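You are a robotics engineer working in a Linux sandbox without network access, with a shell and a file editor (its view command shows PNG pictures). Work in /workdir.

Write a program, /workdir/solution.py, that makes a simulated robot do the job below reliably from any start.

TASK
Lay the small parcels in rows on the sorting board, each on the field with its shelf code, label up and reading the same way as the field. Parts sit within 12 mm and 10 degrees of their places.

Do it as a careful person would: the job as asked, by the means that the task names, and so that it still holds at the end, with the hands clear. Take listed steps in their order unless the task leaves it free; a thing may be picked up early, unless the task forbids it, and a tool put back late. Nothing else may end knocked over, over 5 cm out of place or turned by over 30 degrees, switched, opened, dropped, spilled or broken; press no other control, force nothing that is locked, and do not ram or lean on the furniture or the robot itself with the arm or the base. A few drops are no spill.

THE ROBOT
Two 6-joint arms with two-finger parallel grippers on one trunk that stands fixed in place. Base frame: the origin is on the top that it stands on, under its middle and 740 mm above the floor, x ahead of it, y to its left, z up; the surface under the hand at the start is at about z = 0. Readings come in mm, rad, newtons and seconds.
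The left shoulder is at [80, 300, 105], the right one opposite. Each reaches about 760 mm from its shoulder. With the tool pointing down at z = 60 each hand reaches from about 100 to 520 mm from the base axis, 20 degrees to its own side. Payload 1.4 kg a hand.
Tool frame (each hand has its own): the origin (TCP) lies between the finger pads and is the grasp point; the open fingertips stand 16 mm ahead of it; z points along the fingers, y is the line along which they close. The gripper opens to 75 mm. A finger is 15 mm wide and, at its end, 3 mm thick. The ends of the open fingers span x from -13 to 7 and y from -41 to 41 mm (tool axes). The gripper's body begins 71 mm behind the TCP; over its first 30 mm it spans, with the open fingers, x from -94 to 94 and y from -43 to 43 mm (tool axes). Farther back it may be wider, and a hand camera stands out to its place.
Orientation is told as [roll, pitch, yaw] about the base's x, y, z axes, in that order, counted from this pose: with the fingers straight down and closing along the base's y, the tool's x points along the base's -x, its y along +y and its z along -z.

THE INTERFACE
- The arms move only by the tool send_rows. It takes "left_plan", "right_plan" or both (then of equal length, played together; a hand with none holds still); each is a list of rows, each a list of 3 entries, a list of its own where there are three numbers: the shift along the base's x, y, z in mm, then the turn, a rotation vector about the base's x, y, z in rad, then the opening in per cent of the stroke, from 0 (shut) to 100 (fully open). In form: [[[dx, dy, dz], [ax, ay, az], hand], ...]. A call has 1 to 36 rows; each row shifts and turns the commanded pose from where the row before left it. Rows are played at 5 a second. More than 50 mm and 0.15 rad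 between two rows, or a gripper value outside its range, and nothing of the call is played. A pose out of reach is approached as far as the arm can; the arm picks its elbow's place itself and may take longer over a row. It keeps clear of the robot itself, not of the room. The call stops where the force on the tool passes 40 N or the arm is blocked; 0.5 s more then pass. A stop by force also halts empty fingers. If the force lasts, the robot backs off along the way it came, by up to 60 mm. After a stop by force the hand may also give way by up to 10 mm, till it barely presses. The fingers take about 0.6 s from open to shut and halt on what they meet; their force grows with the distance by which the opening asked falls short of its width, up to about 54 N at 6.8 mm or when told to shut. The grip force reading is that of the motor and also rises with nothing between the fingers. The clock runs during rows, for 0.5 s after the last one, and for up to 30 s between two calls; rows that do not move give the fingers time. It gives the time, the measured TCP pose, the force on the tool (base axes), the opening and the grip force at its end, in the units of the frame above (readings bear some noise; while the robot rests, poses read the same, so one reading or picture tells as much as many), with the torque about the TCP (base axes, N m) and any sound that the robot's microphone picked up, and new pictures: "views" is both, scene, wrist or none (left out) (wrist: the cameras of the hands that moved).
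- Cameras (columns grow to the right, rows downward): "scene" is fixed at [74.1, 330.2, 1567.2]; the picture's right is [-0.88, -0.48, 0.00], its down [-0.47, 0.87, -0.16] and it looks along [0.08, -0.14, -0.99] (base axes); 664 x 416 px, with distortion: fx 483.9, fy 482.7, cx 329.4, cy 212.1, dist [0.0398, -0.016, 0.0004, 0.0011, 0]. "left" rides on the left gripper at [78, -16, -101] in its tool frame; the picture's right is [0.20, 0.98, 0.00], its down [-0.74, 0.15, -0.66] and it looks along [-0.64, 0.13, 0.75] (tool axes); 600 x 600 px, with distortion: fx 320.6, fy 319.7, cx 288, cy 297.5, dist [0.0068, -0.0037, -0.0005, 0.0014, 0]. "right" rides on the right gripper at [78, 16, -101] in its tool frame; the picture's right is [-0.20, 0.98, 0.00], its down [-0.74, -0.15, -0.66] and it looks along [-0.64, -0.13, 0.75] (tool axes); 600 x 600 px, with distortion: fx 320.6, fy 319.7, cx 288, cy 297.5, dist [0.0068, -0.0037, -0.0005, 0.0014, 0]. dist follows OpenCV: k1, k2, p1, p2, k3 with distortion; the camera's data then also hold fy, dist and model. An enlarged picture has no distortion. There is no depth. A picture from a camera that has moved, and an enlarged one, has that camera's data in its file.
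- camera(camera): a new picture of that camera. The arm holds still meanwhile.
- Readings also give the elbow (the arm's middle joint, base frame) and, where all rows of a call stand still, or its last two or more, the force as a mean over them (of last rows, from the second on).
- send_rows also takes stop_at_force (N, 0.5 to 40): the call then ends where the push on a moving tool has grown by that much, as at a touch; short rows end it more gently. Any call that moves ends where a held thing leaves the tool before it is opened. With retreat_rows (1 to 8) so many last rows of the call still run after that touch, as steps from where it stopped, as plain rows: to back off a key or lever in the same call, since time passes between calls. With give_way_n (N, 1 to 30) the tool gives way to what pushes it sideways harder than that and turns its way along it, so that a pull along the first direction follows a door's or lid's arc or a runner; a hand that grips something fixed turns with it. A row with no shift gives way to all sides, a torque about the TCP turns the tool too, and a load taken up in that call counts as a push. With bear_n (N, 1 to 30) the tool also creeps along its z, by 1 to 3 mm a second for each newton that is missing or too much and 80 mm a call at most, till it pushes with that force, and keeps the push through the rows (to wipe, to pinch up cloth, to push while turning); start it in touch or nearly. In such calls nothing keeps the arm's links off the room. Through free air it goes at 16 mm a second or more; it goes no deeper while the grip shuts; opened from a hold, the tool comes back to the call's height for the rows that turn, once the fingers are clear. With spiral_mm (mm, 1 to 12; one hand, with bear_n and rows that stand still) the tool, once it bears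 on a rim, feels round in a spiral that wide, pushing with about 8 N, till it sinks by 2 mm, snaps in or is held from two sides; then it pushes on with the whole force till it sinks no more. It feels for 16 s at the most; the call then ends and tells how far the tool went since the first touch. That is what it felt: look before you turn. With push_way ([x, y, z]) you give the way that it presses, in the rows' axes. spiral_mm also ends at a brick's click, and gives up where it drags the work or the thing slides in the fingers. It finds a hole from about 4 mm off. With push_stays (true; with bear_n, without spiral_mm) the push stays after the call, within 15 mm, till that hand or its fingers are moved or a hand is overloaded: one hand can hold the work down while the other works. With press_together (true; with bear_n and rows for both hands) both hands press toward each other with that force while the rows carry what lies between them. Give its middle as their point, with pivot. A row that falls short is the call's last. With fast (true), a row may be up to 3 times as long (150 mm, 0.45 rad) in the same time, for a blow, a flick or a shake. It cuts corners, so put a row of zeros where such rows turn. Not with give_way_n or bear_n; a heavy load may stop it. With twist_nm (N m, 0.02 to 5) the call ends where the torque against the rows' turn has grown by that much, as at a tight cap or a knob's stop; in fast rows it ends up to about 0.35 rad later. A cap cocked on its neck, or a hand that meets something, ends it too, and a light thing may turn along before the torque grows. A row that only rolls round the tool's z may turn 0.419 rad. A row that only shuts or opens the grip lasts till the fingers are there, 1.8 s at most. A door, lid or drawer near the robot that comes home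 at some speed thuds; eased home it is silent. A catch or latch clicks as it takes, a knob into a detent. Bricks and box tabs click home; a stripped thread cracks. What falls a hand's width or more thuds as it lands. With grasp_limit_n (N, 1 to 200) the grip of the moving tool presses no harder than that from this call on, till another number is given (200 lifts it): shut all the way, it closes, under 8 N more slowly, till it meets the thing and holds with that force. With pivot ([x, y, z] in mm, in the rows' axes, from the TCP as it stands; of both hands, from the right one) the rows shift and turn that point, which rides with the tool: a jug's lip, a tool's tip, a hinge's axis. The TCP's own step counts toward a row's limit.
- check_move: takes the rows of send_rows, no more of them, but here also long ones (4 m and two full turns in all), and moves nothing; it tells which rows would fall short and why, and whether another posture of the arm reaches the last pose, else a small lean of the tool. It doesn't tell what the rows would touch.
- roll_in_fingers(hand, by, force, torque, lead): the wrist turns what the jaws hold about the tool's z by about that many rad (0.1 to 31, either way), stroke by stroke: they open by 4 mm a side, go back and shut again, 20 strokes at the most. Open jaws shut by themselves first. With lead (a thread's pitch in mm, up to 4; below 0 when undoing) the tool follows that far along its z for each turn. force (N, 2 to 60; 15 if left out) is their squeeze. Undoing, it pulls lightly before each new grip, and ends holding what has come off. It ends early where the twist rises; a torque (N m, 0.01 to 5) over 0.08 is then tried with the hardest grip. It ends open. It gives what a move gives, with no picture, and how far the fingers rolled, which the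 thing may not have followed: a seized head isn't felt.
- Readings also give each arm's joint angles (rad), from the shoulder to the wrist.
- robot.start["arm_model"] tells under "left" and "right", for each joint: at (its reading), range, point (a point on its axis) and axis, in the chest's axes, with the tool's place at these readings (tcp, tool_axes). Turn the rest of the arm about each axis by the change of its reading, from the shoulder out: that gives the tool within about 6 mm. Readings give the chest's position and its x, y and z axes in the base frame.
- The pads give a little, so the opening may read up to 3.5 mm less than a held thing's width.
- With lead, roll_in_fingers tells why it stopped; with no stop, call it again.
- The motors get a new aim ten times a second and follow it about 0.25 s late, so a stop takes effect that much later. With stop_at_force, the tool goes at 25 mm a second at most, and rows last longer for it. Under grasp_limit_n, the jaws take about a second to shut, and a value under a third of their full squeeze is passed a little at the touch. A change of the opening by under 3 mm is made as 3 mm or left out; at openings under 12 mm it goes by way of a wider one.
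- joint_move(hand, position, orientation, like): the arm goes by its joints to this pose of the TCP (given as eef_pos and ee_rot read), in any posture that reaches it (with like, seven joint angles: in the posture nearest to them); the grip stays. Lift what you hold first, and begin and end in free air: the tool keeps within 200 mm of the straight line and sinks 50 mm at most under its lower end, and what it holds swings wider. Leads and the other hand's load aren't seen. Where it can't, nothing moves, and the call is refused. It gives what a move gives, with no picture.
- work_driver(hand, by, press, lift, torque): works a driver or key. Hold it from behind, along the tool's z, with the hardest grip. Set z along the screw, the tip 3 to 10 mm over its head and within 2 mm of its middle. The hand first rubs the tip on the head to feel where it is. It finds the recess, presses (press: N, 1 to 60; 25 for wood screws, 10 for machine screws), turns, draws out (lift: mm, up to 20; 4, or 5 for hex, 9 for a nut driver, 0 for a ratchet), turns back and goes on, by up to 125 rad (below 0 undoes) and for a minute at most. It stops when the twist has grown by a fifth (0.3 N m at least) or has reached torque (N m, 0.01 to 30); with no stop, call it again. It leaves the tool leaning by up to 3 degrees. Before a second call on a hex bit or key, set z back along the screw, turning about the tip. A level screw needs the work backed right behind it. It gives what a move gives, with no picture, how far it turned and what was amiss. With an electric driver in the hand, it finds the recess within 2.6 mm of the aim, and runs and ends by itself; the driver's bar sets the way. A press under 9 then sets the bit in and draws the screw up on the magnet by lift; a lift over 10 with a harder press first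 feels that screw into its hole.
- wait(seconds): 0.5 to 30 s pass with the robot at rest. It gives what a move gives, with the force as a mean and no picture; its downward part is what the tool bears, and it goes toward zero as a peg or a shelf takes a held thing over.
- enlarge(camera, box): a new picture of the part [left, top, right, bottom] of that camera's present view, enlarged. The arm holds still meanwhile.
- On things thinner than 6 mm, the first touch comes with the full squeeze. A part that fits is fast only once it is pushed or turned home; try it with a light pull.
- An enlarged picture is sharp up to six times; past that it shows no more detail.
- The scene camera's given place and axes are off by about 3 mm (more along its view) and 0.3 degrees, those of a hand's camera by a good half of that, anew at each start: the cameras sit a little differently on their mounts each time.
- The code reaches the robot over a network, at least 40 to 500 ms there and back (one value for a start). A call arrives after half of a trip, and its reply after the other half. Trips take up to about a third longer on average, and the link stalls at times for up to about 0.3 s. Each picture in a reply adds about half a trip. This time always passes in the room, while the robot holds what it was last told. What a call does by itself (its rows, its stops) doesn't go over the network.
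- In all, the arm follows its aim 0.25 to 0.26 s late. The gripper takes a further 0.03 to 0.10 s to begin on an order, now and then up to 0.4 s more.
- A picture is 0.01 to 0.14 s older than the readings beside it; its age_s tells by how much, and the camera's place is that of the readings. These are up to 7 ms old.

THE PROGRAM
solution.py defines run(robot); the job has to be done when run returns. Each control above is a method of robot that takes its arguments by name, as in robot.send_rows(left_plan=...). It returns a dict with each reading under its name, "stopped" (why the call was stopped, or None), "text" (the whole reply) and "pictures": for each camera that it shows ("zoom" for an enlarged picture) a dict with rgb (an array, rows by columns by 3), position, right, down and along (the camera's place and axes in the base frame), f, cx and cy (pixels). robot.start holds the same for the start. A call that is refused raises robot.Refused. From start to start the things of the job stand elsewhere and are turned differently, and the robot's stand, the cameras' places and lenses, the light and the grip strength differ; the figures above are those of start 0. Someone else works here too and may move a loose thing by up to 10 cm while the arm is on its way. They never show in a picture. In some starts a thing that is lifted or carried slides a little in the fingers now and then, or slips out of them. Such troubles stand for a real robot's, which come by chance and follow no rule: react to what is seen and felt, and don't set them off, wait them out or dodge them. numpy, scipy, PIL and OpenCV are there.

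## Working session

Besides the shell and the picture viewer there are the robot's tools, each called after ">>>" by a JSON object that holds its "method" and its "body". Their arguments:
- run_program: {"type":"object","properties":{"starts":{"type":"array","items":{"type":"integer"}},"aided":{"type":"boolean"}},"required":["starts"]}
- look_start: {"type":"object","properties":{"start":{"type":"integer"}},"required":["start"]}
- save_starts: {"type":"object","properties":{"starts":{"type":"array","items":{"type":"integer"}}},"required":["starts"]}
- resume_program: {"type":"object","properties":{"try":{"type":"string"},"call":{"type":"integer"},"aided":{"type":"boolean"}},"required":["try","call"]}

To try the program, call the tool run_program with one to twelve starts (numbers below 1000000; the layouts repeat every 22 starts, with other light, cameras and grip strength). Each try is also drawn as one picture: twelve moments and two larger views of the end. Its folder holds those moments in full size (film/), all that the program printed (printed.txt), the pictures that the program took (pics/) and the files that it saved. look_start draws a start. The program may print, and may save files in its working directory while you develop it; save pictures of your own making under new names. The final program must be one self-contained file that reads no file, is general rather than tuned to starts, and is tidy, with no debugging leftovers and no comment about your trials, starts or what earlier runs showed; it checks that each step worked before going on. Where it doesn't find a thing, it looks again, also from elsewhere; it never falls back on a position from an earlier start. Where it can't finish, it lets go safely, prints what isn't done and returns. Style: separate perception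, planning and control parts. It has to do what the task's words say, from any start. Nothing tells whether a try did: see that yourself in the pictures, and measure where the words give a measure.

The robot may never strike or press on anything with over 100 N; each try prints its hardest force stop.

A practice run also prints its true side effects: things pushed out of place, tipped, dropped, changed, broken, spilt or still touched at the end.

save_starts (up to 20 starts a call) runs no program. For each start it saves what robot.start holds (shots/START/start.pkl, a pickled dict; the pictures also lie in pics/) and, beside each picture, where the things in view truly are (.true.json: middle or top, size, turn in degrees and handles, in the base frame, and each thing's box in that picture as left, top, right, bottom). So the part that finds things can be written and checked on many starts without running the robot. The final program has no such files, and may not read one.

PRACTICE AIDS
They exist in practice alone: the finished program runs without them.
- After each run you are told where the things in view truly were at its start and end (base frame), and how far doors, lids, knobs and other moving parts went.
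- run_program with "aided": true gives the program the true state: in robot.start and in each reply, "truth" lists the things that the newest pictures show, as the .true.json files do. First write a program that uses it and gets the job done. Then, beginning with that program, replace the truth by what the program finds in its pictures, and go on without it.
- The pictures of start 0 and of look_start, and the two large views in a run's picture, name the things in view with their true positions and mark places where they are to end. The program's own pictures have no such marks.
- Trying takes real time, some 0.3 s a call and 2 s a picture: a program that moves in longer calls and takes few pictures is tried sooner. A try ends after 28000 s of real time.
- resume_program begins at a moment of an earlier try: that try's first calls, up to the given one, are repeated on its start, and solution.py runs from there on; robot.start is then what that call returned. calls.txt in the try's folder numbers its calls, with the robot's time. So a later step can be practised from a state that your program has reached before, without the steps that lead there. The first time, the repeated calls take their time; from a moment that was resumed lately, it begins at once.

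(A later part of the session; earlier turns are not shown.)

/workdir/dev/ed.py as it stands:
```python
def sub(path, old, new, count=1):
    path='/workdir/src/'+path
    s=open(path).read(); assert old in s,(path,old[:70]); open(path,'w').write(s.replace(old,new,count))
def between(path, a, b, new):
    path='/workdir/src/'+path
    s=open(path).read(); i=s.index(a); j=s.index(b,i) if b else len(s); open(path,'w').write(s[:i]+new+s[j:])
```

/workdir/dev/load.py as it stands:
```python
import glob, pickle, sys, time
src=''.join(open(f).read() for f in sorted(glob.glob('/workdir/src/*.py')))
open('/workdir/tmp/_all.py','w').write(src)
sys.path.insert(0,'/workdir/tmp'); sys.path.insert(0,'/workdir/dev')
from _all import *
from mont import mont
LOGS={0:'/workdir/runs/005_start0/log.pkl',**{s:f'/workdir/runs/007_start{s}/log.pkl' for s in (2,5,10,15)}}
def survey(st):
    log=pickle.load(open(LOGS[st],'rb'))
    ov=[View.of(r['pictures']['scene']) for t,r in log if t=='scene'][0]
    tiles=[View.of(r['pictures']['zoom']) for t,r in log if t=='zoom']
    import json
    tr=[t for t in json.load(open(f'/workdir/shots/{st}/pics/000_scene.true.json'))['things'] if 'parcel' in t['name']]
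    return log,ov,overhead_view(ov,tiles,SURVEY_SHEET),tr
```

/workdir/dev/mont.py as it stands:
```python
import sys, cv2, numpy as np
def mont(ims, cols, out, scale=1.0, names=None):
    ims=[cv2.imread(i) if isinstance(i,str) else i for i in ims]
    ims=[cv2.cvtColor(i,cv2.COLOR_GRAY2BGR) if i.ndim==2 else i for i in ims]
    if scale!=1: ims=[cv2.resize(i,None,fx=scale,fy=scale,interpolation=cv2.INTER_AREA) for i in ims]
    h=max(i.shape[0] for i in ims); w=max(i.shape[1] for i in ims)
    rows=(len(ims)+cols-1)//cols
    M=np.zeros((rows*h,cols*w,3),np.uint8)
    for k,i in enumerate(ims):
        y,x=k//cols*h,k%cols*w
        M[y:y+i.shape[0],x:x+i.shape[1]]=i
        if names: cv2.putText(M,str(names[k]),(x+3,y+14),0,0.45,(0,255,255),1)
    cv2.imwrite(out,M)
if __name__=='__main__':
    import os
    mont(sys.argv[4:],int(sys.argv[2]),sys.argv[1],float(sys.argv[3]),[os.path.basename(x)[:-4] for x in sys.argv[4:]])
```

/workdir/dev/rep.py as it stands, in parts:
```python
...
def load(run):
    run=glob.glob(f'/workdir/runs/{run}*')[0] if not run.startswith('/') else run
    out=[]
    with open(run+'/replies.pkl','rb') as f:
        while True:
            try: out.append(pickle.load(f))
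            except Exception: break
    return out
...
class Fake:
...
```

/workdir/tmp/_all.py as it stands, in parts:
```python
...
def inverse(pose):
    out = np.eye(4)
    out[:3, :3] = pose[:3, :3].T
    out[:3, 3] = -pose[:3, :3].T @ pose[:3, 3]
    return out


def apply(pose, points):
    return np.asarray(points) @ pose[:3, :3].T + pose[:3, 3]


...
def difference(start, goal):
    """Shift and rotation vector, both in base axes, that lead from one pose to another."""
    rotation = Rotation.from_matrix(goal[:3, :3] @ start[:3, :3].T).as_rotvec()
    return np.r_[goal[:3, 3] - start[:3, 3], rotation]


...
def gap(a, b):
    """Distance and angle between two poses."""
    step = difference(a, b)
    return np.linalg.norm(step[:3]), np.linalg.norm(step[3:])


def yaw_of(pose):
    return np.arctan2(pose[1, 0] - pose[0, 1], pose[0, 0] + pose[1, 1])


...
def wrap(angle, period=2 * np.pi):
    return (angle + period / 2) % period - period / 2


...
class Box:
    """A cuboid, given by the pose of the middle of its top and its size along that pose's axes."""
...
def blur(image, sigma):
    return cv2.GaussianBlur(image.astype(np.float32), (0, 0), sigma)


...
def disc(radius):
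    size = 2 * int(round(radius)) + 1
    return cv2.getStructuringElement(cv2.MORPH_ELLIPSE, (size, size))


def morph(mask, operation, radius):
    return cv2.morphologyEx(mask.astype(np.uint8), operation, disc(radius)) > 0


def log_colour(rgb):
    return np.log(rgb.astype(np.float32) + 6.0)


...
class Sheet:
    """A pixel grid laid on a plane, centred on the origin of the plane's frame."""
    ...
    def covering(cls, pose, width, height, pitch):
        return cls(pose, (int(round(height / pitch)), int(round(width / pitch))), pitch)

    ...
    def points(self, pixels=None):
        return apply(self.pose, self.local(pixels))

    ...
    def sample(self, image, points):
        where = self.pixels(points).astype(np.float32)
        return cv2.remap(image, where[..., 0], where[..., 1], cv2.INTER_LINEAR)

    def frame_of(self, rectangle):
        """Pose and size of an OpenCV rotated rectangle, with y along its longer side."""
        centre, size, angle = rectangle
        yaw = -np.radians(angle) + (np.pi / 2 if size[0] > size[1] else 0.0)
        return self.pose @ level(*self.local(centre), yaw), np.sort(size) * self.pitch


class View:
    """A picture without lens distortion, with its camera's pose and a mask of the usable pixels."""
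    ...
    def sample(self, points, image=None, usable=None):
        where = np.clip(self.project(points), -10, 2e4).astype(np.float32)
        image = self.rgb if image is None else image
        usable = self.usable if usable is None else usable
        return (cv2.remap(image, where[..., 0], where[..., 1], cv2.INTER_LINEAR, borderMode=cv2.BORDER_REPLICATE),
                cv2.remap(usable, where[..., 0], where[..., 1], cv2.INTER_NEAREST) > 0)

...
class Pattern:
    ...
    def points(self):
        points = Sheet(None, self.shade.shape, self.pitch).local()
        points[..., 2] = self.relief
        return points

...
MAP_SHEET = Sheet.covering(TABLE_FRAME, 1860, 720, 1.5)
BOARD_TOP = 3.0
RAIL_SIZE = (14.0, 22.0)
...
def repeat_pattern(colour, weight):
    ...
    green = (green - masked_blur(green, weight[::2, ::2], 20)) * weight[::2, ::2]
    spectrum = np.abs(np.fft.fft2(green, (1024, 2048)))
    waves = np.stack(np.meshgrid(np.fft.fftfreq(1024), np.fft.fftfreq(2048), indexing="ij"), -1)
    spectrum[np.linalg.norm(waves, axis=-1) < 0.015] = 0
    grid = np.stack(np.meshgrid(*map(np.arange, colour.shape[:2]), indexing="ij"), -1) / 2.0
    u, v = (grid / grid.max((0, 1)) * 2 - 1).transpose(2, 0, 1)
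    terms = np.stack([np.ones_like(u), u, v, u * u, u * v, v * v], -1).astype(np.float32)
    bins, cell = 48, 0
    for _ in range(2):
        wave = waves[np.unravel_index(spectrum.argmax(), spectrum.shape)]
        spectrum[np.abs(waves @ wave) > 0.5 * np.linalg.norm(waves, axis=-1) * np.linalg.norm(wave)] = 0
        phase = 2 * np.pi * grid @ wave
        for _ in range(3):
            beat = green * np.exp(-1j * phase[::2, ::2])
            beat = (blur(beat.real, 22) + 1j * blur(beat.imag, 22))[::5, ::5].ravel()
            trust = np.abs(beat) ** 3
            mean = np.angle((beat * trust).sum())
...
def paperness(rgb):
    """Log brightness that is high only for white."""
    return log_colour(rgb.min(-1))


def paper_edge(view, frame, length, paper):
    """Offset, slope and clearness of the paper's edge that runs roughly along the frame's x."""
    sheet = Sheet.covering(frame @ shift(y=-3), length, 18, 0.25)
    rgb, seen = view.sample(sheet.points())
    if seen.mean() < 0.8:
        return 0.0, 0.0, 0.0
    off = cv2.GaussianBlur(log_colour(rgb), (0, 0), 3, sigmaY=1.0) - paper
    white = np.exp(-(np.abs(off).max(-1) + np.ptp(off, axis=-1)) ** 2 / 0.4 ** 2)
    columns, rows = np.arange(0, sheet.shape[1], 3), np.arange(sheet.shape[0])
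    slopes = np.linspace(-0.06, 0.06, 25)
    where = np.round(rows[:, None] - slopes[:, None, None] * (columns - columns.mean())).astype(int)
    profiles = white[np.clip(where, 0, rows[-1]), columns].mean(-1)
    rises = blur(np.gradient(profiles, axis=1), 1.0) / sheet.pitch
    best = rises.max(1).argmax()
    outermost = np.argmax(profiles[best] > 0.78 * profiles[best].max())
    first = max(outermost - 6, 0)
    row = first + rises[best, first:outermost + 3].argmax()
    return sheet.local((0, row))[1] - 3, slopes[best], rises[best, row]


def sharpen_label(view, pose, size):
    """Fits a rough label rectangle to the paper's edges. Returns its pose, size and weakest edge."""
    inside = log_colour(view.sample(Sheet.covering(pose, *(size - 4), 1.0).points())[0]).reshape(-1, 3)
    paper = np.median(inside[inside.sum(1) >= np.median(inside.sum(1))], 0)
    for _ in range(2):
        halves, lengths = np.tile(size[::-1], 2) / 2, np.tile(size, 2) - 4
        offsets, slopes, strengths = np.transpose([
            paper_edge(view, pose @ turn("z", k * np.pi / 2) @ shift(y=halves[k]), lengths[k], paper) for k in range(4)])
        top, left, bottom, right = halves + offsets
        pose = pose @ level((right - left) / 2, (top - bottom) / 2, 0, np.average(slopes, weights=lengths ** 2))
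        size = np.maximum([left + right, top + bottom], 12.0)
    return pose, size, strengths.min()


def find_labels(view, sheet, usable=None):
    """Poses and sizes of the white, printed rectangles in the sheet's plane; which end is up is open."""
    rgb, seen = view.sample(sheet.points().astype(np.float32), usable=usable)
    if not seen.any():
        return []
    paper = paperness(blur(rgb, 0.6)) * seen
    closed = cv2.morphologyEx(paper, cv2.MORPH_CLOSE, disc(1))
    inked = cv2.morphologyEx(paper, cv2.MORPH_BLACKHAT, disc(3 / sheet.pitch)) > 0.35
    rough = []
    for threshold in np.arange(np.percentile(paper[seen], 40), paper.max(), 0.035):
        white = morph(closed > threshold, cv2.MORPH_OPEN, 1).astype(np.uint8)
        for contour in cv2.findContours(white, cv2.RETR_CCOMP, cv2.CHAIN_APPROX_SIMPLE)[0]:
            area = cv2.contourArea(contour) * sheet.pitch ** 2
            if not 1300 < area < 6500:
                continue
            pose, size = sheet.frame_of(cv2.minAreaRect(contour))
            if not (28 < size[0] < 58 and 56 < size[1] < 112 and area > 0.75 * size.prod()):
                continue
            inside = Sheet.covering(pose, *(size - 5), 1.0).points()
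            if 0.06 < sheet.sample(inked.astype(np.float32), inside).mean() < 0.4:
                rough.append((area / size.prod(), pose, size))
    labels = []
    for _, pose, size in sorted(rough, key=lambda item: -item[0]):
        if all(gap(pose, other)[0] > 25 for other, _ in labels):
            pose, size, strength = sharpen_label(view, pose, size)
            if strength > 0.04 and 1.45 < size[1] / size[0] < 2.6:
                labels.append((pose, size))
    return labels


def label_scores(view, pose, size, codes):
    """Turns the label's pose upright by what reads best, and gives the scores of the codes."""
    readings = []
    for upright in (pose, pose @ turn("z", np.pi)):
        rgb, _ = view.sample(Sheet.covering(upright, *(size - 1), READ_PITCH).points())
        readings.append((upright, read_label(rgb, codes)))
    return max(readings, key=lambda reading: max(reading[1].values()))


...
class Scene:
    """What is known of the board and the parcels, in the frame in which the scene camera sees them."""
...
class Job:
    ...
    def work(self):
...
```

```bash
cd /workdir; cat > tmp/q2.py <<'E'
import sys; sys.path.insert(0,'/workdir/dev')
from load import *
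import _all as A
from rep import *
import pickle
log=load('008')
views={}
old=A.Scene.examine
fake=Fake(log,53)
def ex(s,v,p):
    views[fake.n]=(v,Box(p.box.pose.copy(),p.box.size.copy()))
    return old(s,v,p)
A.Scene.examine=ex
job=Job(fake)
try: job.work()
except Done as e: print(e)
pickle.dump((views,job.scene),open('/workdir/tmp/views008.pkl','wb'))
ims=[]
for n in (24,43,44,45,53):
    v,b=views[n]
    sh=Sheet.covering(b.pose,220,220,0.75)
    rgb,seen=v.sample(sh.points().astype(np.float32))
    ims.append(rgb[...,::-1]*seen[...,None])
    p=paperness(blur(rgb,0.6))
    ims.append(cv2.applyColorMap(np.clip((p-p.max()+0.8)/0.8*255,0,255).astype(np.uint8),cv2.COLORMAP_JET))
mont(ims[::2]+ims[1::2],5,'/workdir/tmp/a.png',1.2,list(range(10)))
E
time python3 tmp/q2.py
```

```text
(54, 'send_rows')
real	0m16.768s
user	0m21.194s
sys	0m0.653s
```

View /workdir/tmp/a.png

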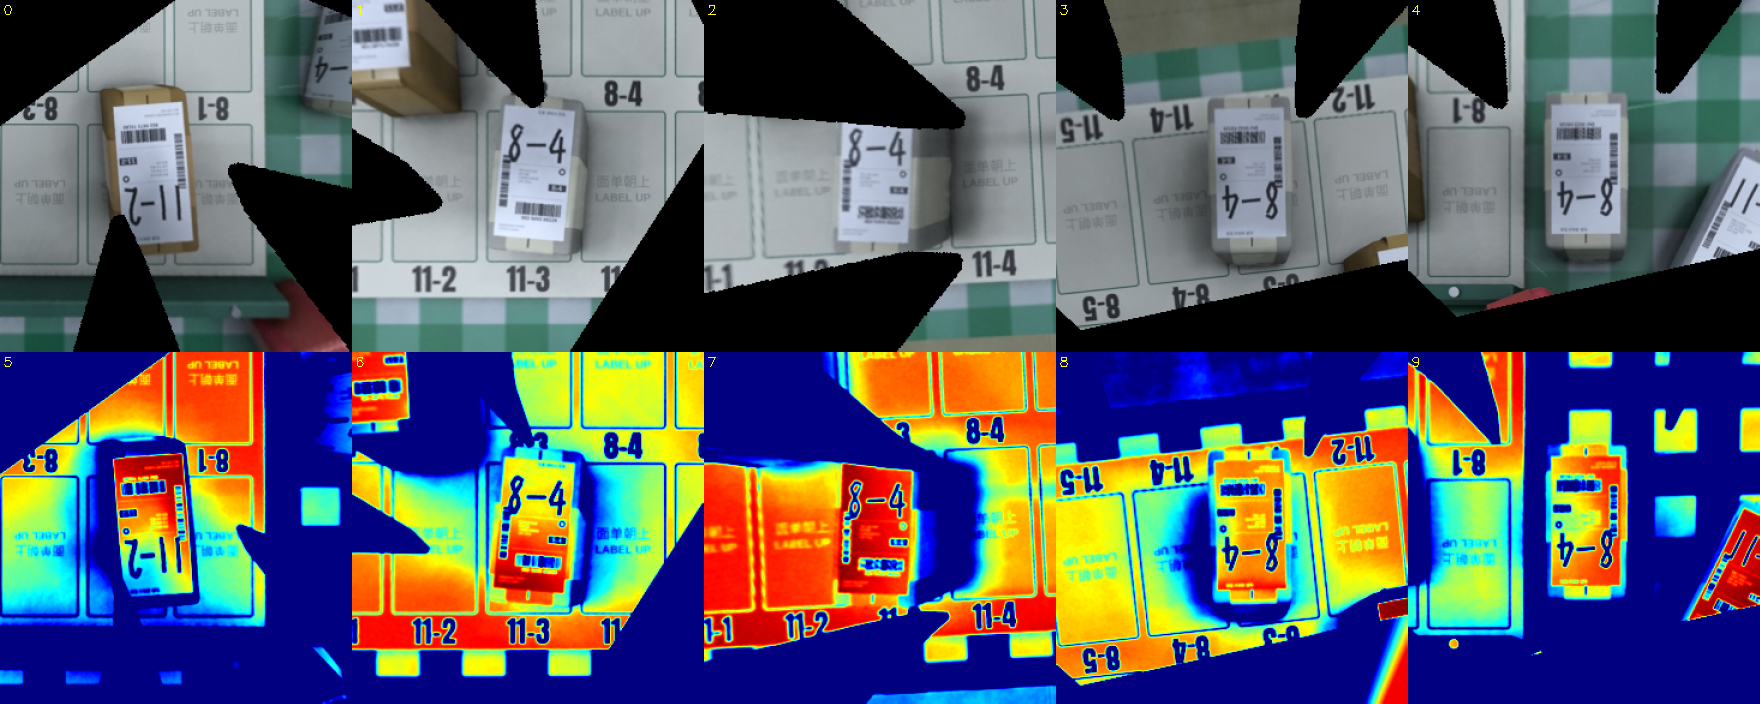

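```bash
cd /workdir; cat > dev/grab_views.py <<'E'
"""replay a run with the src it was made with (given as file) and keep close views"""
import sys; sys.path.insert(0,'/workdir/dev')
from load import *
import _all as A
from rep import *
import pickle
log=load('008')
views={}
old=A.Scene.examine
fake=Fake(log)
def ex(s,v,p):
    r=old(s,v,p)
    q=r or p
    v.__dict__.pop('shade',None)
    views[fake.n]=(v.rgb,v.pose,v.matrix,v.usable,q.box.pose.copy(),q.box.size.copy(),q.code,q.label is not None,r is not None)
    return r
A.Scene.examine=ex
job=Job(fake)
try: job.work()
except Done as e: print(e)
pickle.dump(views,open('/workdir/tmp/close008.pkl','wb'))
print(len(views))
E
time python3 dev/grab_views.py
cat > dev/t_lab.py <<'E'
import sys; sys.path.insert(0,'/workdir/dev')
from load import *
V=pickle.load(open('/workdir/tmp/close008.pkl','rb'))
ims=[]
for n,(rgb,pose,mat,us,bp,bs,code,lab,ok) in V.items():
    if not ok or (not lab and not 43<=n<=53): continue
    v=View(rgb,pose,mat,us)
    t=time.time()
    L=find_labels(v,Sheet.covering(bp,220,220,0.75))
    L=[l for l in L if gap(l[0],bp)[0]<25]
    print(n,code,bs.round(1), [((l[1]/0.8).round(1).tolist(), difference(bp,l[0])[:2].round(1).tolist(), round(np.degrees(wrap(yaw_of(l[0])-yaw_of(bp),np.pi)),1)) for l in L], '%.2f'%(time.time()-t))
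E
python3 dev/t_lab.py
```

```text
Looking again: the fingers didn't close on the parcel.
Looking again: the left arm was stopped on its way: stopped in row 4 (left hand): the held thing left the tool; the commanded pose is now the measured one.
Looking again: a parcel isn't where it was seen.
Looking again: the fingers can't get down beside a parcel.
52
24 None [ 53.5 107.9  47.5] [([53.4, 107.8], [-0.1, -0.1], np.float64(0.2))] 0.06
43 None [52.5 96.2 37.1] [] 0.01
44 None [59.1 93.5 39.6] [] 0.01
45 None [55.9 93.2 39. ] [] 0.01
53 None [53.6 95.8 39.5] [] 0.01
67 11-5 [52.2 97.1 32.4] [([51.9, 96.2], [-0.0, -0.0], np.float64(0.0))] 0.07
96 None [51.5 97.  32.9] [([51.9, 96.9], [0.0, 0.0], np.float64(0.1))] 0.04
97 11-5 [52.  97.8 30.4] [([52.5, 97.5], [-0.2, -0.0], np.float64(0.1))] 0.08
116 11-5 [52.4 97.4 30.8] [([52.2, 97.5], [0.0, -0.1], np.float64(0.2))] 0.08
124 11-5 [53.  97.4 30.5] [([52.5, 98.1], [-0.0, 0.0], np.float64(0.2))] 0.04
125 11-4 [49.3 84.3 48.6] [([49.4, 84.1], [0.1, 0.0], np.float64(0.1))] 0.04
134 11-4 [51.2 84.3 48.5] [([49.1, 84.7], [-0.1, -0.1], np.float64(-0.0))] 0.15
135 8-4 [ 57.5 103.4  33.7] [([55.5, 103.6], [0.1, -0.9], np.float64(-0.9))] 0.05
144 8-4 [ 55.1 103.4  36. ] [] 0.01
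147 11-6 [46.6 95.6 43.6] [([46.9, 95.3], [-0.1, 0.1], np.float64(0.1))] 0.04
155 11-6 [47.9 95.6 43.8] [([48.1, 110.9], [6.4, -0.8], np.float64(1.0))] 0.05
159 11-6 [47.9 95.6 42.3] [([46.6, 86.2], [3.8, -0.1], np.float64(-0.2))] 0.05
167 11-6 [47.9 95.6 44.9] [([46.2, 95.9], [-0.1, -0.0], np.float64(-0.2))] 0.08
170 8-6 [52.3 92.8 39.2] [([51.9, 92.8], [-0.1, 0.0], np.float64(-0.1))] 0.04
179 8-6 [53.  92.8 39.2] [([52.2, 83.1], [3.8, -0.1], np.float64(0.5))] 0.05
184 8-6 [53.  92.8 39.1] [([52.2, 83.4], [3.6, -0.1], np.float64(0.2))] 0.05
193 8-6 [53.  92.8 42.3] [([51.9, 92.2], [-0.1, -0.0], np.float64(-0.2))] 0.05
194 8-5 [ 46.7 114.7  46.4] [([46.9, 114.1], [-0.1, -0.0], np.float64(-0.0))] 0.09
202 8-5 [ 49.  114.7  45.9] [([46.6, 113.8], [0.0, -0.1], np.float64(0.1))] 0.05
203 8-5 [ 49.  114.7  46.5] [([46.2, 113.8], [0.2, 0.0], np.float64(0.0))] 0.06
212 8-5 [ 49.  114.7  48. ] [([46.9, 114.1], [-0.1, -0.0], np.float64(0.0))] 0.25
213 11-1 [47.  99.4 33.3] [([46.6, 99.4], [0.0, -0.1], np.float64(0.0))] 0.05
222 11-1 [49.  99.4 32.5] [([46.9, 89.7], [3.9, 0.0], np.float64(0.3))] 0.05
223 11-1 [49.  99.4 32.2] [([46.9, 99.4], [-0.0, -0.0], np.float64(0.1))] 0.05
231 11-1 [49.  99.4 33.8] [([46.9, 100.0], [0.0, 0.0], np.float64(0.1))] 0.05
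232 11-2 [ 53.7 108.3  46.6] [([53.8, 108.4], [-0.4, -0.3], np.float64(0.2))] 0.05
240 11-2 [ 55.1 108.3  48.1] [] 0.04
241 8-3 [44.4 86.9 54.6] [([44.4, 86.6], [-0.1, -0.0], np.float64(-0.0))] 0.04
249 8-3 [47.2 86.9 56. ] [([44.4, 86.2], [0.0, -0.0], np.float64(-0.1))] 0.24
250 8-1 [ 52.3 112.2  49.7] [([52.2, 111.9], [0.1, -0.1], np.float64(0.0))] 0.06
260 8-1 [ 53.  112.2  51.3] [([51.9, 112.2], [0.1, -0.0], np.float64(0.1))] 0.05
264 11-3 [ 44.4 104.3  38.8] [([44.4, 104.1], [-0.3, -0.2], np.float64(0.2))] 0.05
273 11-3 [ 47.2 104.3  33.8] [] 0.13
289 8-2 [ 49.7 107.1  42.6] [([49.7, 107.2], [0.1, -0.1], np.float64(0.1))] 0.05
297 8-2 [ 51.2 107.1  42.8] [([49.6, 106.7], [-0.0, -0.1], np.float64(0.1))] 0.25
300 11-3 [ 47.2 104.3  38.9] [([44.7, 104.7], [-0.1, -0.1], np.float64(0.1))] 0.27
308 11-3 [ 46.9 104.3  38.8] [([44.7, 105.3], [-0.1, -0.1], np.float64(0.2))] 0.37
322 11-4 [51.2 84.3 49.4] [([49.1, 85.0], [0.0, -0.1], np.float64(0.1))] 0.31
339 11-4 [51.2 84.3 49.2] [([49.1, 84.7], [-0.1, -0.1], np.float64(0.2))] 0.25
347 11-4 [51.2 84.3 49.6] [([49.1, 85.0], [-0.0, -0.1], np.float64(0.2))] 0.34
real	1m0.307s
user	1m6.862s
sys	0m2.491s
```

```bash
cd /workdir; cat > tmp/q3.py <<'E'
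import sys; sys.path.insert(0,'/workdir/dev')
from load import *
V=pickle.load(open('/workdir/tmp/close008.pkl','rb'))
a,b,c=[],[],[]
for n in (43,45,53,144,155,159,179,222,240,273):
    rgb,pose,mat,us,bp,bs,code,lab,ok=V[n]
    v=View(rgb,pose,mat,us)
    sh=Sheet.covering(bp,120,160,0.75)
    rgb,seen=v.sample(sh.points().astype(np.float32))
    a.append(rgb[...,::-1]*seen[...,None])
    col=log_colour(blur(rgb,0.6))
    p=paperness(blur(rgb,0.6))
    d=blur(col[...,2]-col[...,0],0.7)
    b.append(cv2.applyColorMap(np.clip((d+0.15)/0.4*255,0,255).astype(np.uint8),cv2.COLORMAP_JET))
    q=p+2.5*d
    c.append(cv2.applyColorMap(np.clip((q-q[80:130,60:100].max()+1.0)/1.0*255,0,255).astype(np.uint8),cv2.COLORMAP_JET))
mont(a+b+c,10,'/workdir/tmp/a.png',1.15,list(range(30)))
E
python3 tmp/q3.py
```

```text
(no output)
```

View /workdir/tmp/a.png

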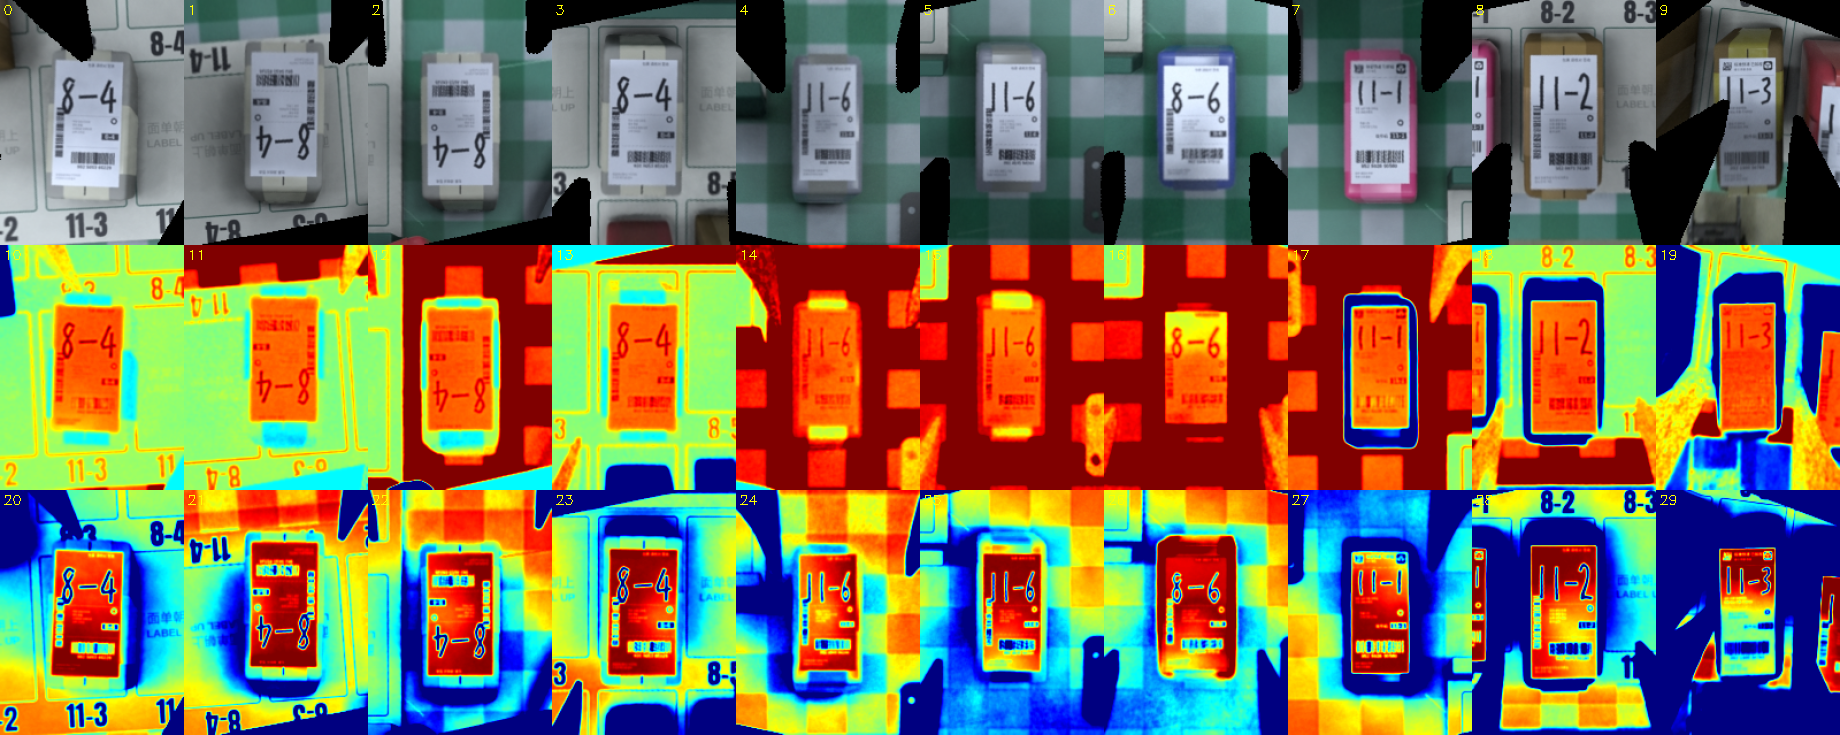

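```bash
cd /workdir; cat > tmp/e1.py <<'E'
import sys; sys.path.insert(0,'/workdir/dev')
from ed import *
sub('20_table','BOARD_TOP = 3.0','BOARD_TOP = 5.0')
sub('30_labels','''    off = cv2.GaussianBlur(log_colour(rgb), (0, 0), 3, sigmaY=1.0) - paper
''','''    off = cv2.GaussianBlur(log_colour(rgb), (0, 0), 3, sigmaY=1.0) - paper(sheet.points())
''')
between('30_labels','def sharpen_label','    for _ in range(2):','''def paper_colour(view, pose, size):
    """A function that gives the colour which a label's blank paper has at points, shadows included."""
    def terms(points):
        x, y = np.moveaxis(np.clip(apply(inverse(pose), points)[..., :2] / size, -0.6, 0.6), -1, 0)
        return np.stack([np.ones_like(x), x, y, y * y], -1)

    points = Sheet.covering(pose, *(size - 4), 1.0).points()
    colour = log_colour(view.sample(points)[0])
    blank = cv2.morphologyEx(colour.mean(-1), cv2.MORPH_BLACKHAT, disc(6)) < 0.08
    design, colour, trust = terms(points[blank]), colour[blank], np.ones((blank.sum(), 1))
    for _ in range(4):
        weights = np.linalg.lstsq(design * trust, colour * trust, rcond=None)[0]
        trust = 1 / (1 + (np.abs(colour - design @ weights).max(1, keepdims=True) / 0.05) ** 2)
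    return lambda where: terms(where) @ weights


def sharpen_label(view, pose, size):
    """Fits a rough label rectangle to the paper's edges. Returns its pose, size and weakest edge."""
    paper = paper_colour(view, pose, size)
''')
between('30_labels','def find_labels','def label_scores','''def bright_rectangles(sheet, image, seen):
    """Label-sized shapes that stand out at some threshold: how well each fills its rectangle, and that rectangle."""
    closed = cv2.morphologyEx(image * seen, cv2.MORPH_CLOSE, disc(1))
    for threshold in np.arange(*np.percentile(image[seen], (40, 99.9)), 0.035):
        bright = morph(closed > threshold, cv2.MORPH_OPEN, 1).astype(np.uint8)
        for contour in cv2.findContours(bright, cv2.RETR_CCOMP, cv2.CHAIN_APPROX_SIMPLE)[0]:
            area = cv2.contourArea(contour) * sheet.pitch ** 2
            if 1300 < area < 6500:
                pose, size = sheet.frame_of(cv2.minAreaRect(contour))
                if 28 < size[0] < 58 and 56 < size[1] < 112 and area > 0.75 * size.prod():
                    yield area / size.prod(), pose, size


def find_labels(view, sheet):
    """Poses and sizes of the white, printed rectangles in the sheet's plane; which end is up is open."""
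    rgb, seen = view.sample(sheet.points().astype(np.float32))
    if not seen.any():
        return []
    rgb = blur(rgb, 0.6)
    paper, colour = paperness(rgb), log_colour(blur(rgb, 0.7))
    inked = (cv2.morphologyEx(paper, cv2.MORPH_BLACKHAT, disc(3 / sheet.pitch)) > 0.35).astype(np.float32)
    cool = colour[..., 2] - colour[..., 0]
    cool_paper = paper + 2.5 * np.minimum(cool, np.median(cool[seen & (paper >= np.percentile(paper[seen], 99))]) + 0.15)
    rough = [found for image in (paper, cool_paper) for found in bright_rectangles(sheet, image, seen)]
    labels = []
    for _, pose, size in sorted(rough, key=lambda found: -found[0]):
        if all(gap(pose, other)[0] > 25 for other, _ in labels):
            if 0.06 < sheet.sample(inked, Sheet.covering(pose, *(size - 5), 1.0).points()).mean() < 0.4:
                pose, size, strength = sharpen_label(view, pose, size)
                if strength > 0.04 and 1.45 < size[1] / size[0] < 2.6:
                    labels.append((pose, size))
    return labels


''')
E
cat dev/ed.py; python3 tmp/e1.py; python3 dev/t_lab.py | sed 's/np.float64//'
```

```text
def sub(path, old, new, count=1):
    path='/workdir/src/'+path
    s=open(path).read(); assert old in s,(path,old[:70]); open(path,'w').write(s.replace(old,new,count))
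def between(path, a, b, new):
    path='/workdir/src/'+path
    s=open(path).read(); i=s.index(a); j=s.index(b,i) if b else len(s); open(path,'w').write(s[:i]+new+s[j:])
24 None [ 53.5 107.9  47.5] [([53.4, 107.8], [-0.1, -0.1], (0.2))] 0.07
43 None [52.5 96.2 37.1] [] 0.02
44 None [59.1 93.5 39.6] [] 0.01
45 None [55.9 93.2 39. ] [] 0.02
53 None [53.6 95.8 39.5] [] 0.02
67 11-5 [52.2 97.1 32.4] [([51.9, 96.2], [-0.0, -0.0], (0.0))] 0.09
96 None [51.5 97.  32.9] [([51.9, 96.9], [0.0, 0.0], (0.1))] 0.05
97 11-5 [52.  97.8 30.4] [([52.5, 97.5], [-0.2, -0.0], (0.1))] 0.10
116 11-5 [52.4 97.4 30.8] [([52.2, 97.5], [0.0, -0.1], (0.2))] 0.10
124 11-5 [53.  97.4 30.5] [([52.5, 98.1], [-0.0, 0.0], (0.2))] 0.05
125 11-4 [49.3 84.3 48.6] [([49.4, 84.1], [0.1, 0.0], (0.1))] 0.05
134 11-4 [51.2 84.3 48.5] [([49.1, 84.7], [-0.1, -0.1], (-0.0))] 0.18
135 8-4 [ 57.5 103.4  33.7] [([55.5, 103.6], [0.1, -0.9], (-0.9))] 0.06
144 8-4 [ 55.1 103.4  36. ] [] 0.01
147 11-6 [46.6 95.6 43.6] [([46.9, 95.3], [-0.1, 0.1], (0.1))] 0.05
155 11-6 [47.9 95.6 43.8] [([48.1, 110.9], [6.4, -0.8], (1.0))] 0.07
159 11-6 [47.9 95.6 42.3] [([46.6, 86.2], [3.8, -0.1], (-0.2))] 0.06
167 11-6 [47.9 95.6 44.9] [([46.2, 95.9], [-0.1, -0.0], (-0.2))] 0.09
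170 8-6 [52.3 92.8 39.2] [([51.9, 92.8], [-0.1, 0.0], (-0.1))] 0.05
179 8-6 [53.  92.8 39.2] [([52.2, 83.1], [3.8, -0.1], (0.5))] 0.06
184 8-6 [53.  92.8 39.1] [([52.2, 83.4], [3.6, -0.1], (0.2))] 0.06
193 8-6 [53.  92.8 42.3] [([51.9, 92.2], [-0.1, -0.0], (-0.2))] 0.06
194 8-5 [ 46.7 114.7  46.4] [([46.9, 114.1], [-0.1, -0.0], (-0.0))] 0.12
202 8-5 [ 49.  114.7  45.9] [([46.6, 113.8], [0.0, -0.1], (0.1))] 0.07
203 8-5 [ 49.  114.7  46.5] [([46.2, 113.8], [0.2, 0.0], (0.0))] 0.07
212 8-5 [ 49.  114.7  48. ] [([46.9, 114.1], [-0.1, -0.0], (0.0))] 0.32
213 11-1 [47.  99.4 33.3] [([46.6, 99.4], [0.0, -0.1], (0.0))] 0.06
222 11-1 [49.  99.4 32.5] [([46.9, 89.7], [3.9, 0.0], (0.3))] 0.06
223 11-1 [49.  99.4 32.2] [([46.9, 99.4], [-0.0, -0.0], (0.1))] 0.06
231 11-1 [49.  99.4 33.8] [([46.9, 100.0], [0.0, 0.0], (0.1))] 0.06
232 11-2 [ 53.7 108.3  46.6] [([53.8, 108.4], [-0.4, -0.3], (0.2))] 0.06
240 11-2 [ 55.1 108.3  48.1] [] 0.05
241 8-3 [44.4 86.9 54.6] [([44.4, 86.6], [-0.1, -0.0], (-0.0))] 0.05
249 8-3 [47.2 86.9 56. ] [([44.4, 86.2], [0.0, -0.0], (-0.1))] 0.28
250 8-1 [ 52.3 112.2  49.7] [([52.2, 111.9], [0.1, -0.1], (0.0))] 0.07
260 8-1 [ 53.  112.2  51.3] [([51.9, 112.2], [0.1, -0.0], (0.1))] 0.06
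264 11-3 [ 44.4 104.3  38.8] [([44.4, 104.1], [-0.3, -0.2], (0.2))] 0.06
273 11-3 [ 47.2 104.3  33.8] [] 0.15
289 8-2 [ 49.7 107.1  42.6] [([49.7, 107.2], [0.1, -0.1], (0.1))] 0.06
297 8-2 [ 51.2 107.1  42.8] [([49.6, 106.7], [-0.0, -0.1], (0.1))] 0.31
300 11-3 [ 47.2 104.3  38.9] [([44.7, 104.7], [-0.1, -0.1], (0.1))] 0.33
308 11-3 [ 46.9 104.3  38.8] [([44.7, 105.3], [-0.1, -0.1], (0.2))] 0.46
322 11-4 [51.2 84.3 49.4] [([49.1, 85.0], [0.0, -0.1], (0.1))] 0.36
339 11-4 [51.2 84.3 49.2] [([49.1, 84.7], [-0.1, -0.1], (0.2))] 0.29
347 11-4 [51.2 84.3 49.6] [([49.1, 85.0], [-0.0, -0.1], (0.2))] 0.39Traceback (most recent call last):
  File "/workdir/tmp/e1.py", line 3, in <module>
    sub('20_table','BOARD_TOP = 3.0','BOARD_TOP = 5.0')
    ~~~^^^^^^^^^^^^^^^^^^^^^^^^^^^^^^^^^^^^^^^^^^^^^^^^
  File "/workdir/dev/ed.py", line 3, in sub
    s=open(path).read(); assert old in s,(path,old[:70]); open(path,'w').write(s.replace(old,new,count))
      ~~~~^^^^^^
FileNotFoundError: [Errno 2] No such file or directory: '/workdir/src/20_table'
```

```bash
cd /workdir; sed -i "s#path='/workdir/src/'+path#path='/workdir/src/'+path.replace('.py','')+'.py'#" dev/ed.py; cp -r src tmp/src_run008; python3 tmp/e1.py; sed -i "s/^    print(n,code,bs.round(1)/    if len(L)!=1 or np.abs(L[0][1]\/0.8-bs[:2]).max()>3.5 or not lab: print(n,code,bs.round(1)/" dev/t_lab.py; python3 dev/t_lab.py | sed 's/np.float64//'
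```

```text
43 None [52.5 96.2 37.1] [([55.7, 102.6], [0.6, -3.1], (-2.0))] 0.07
44 None [59.1 93.5 39.6] [] 0.21
45 None [55.9 93.2 39. ] [([54.5, 101.9], [4.7, -5.7], (-0.6))] 0.07
53 None [53.6 95.8 39.5] [([53.8, 99.7], [-1.1, -0.0], (0.1))] 0.07
155 11-6 [47.9 95.6 43.8] [([48.1, 111.2], [6.5, -0.5], (1.1))] 0.08
273 11-3 [ 47.2 104.3  33.8] [] 1.17
```

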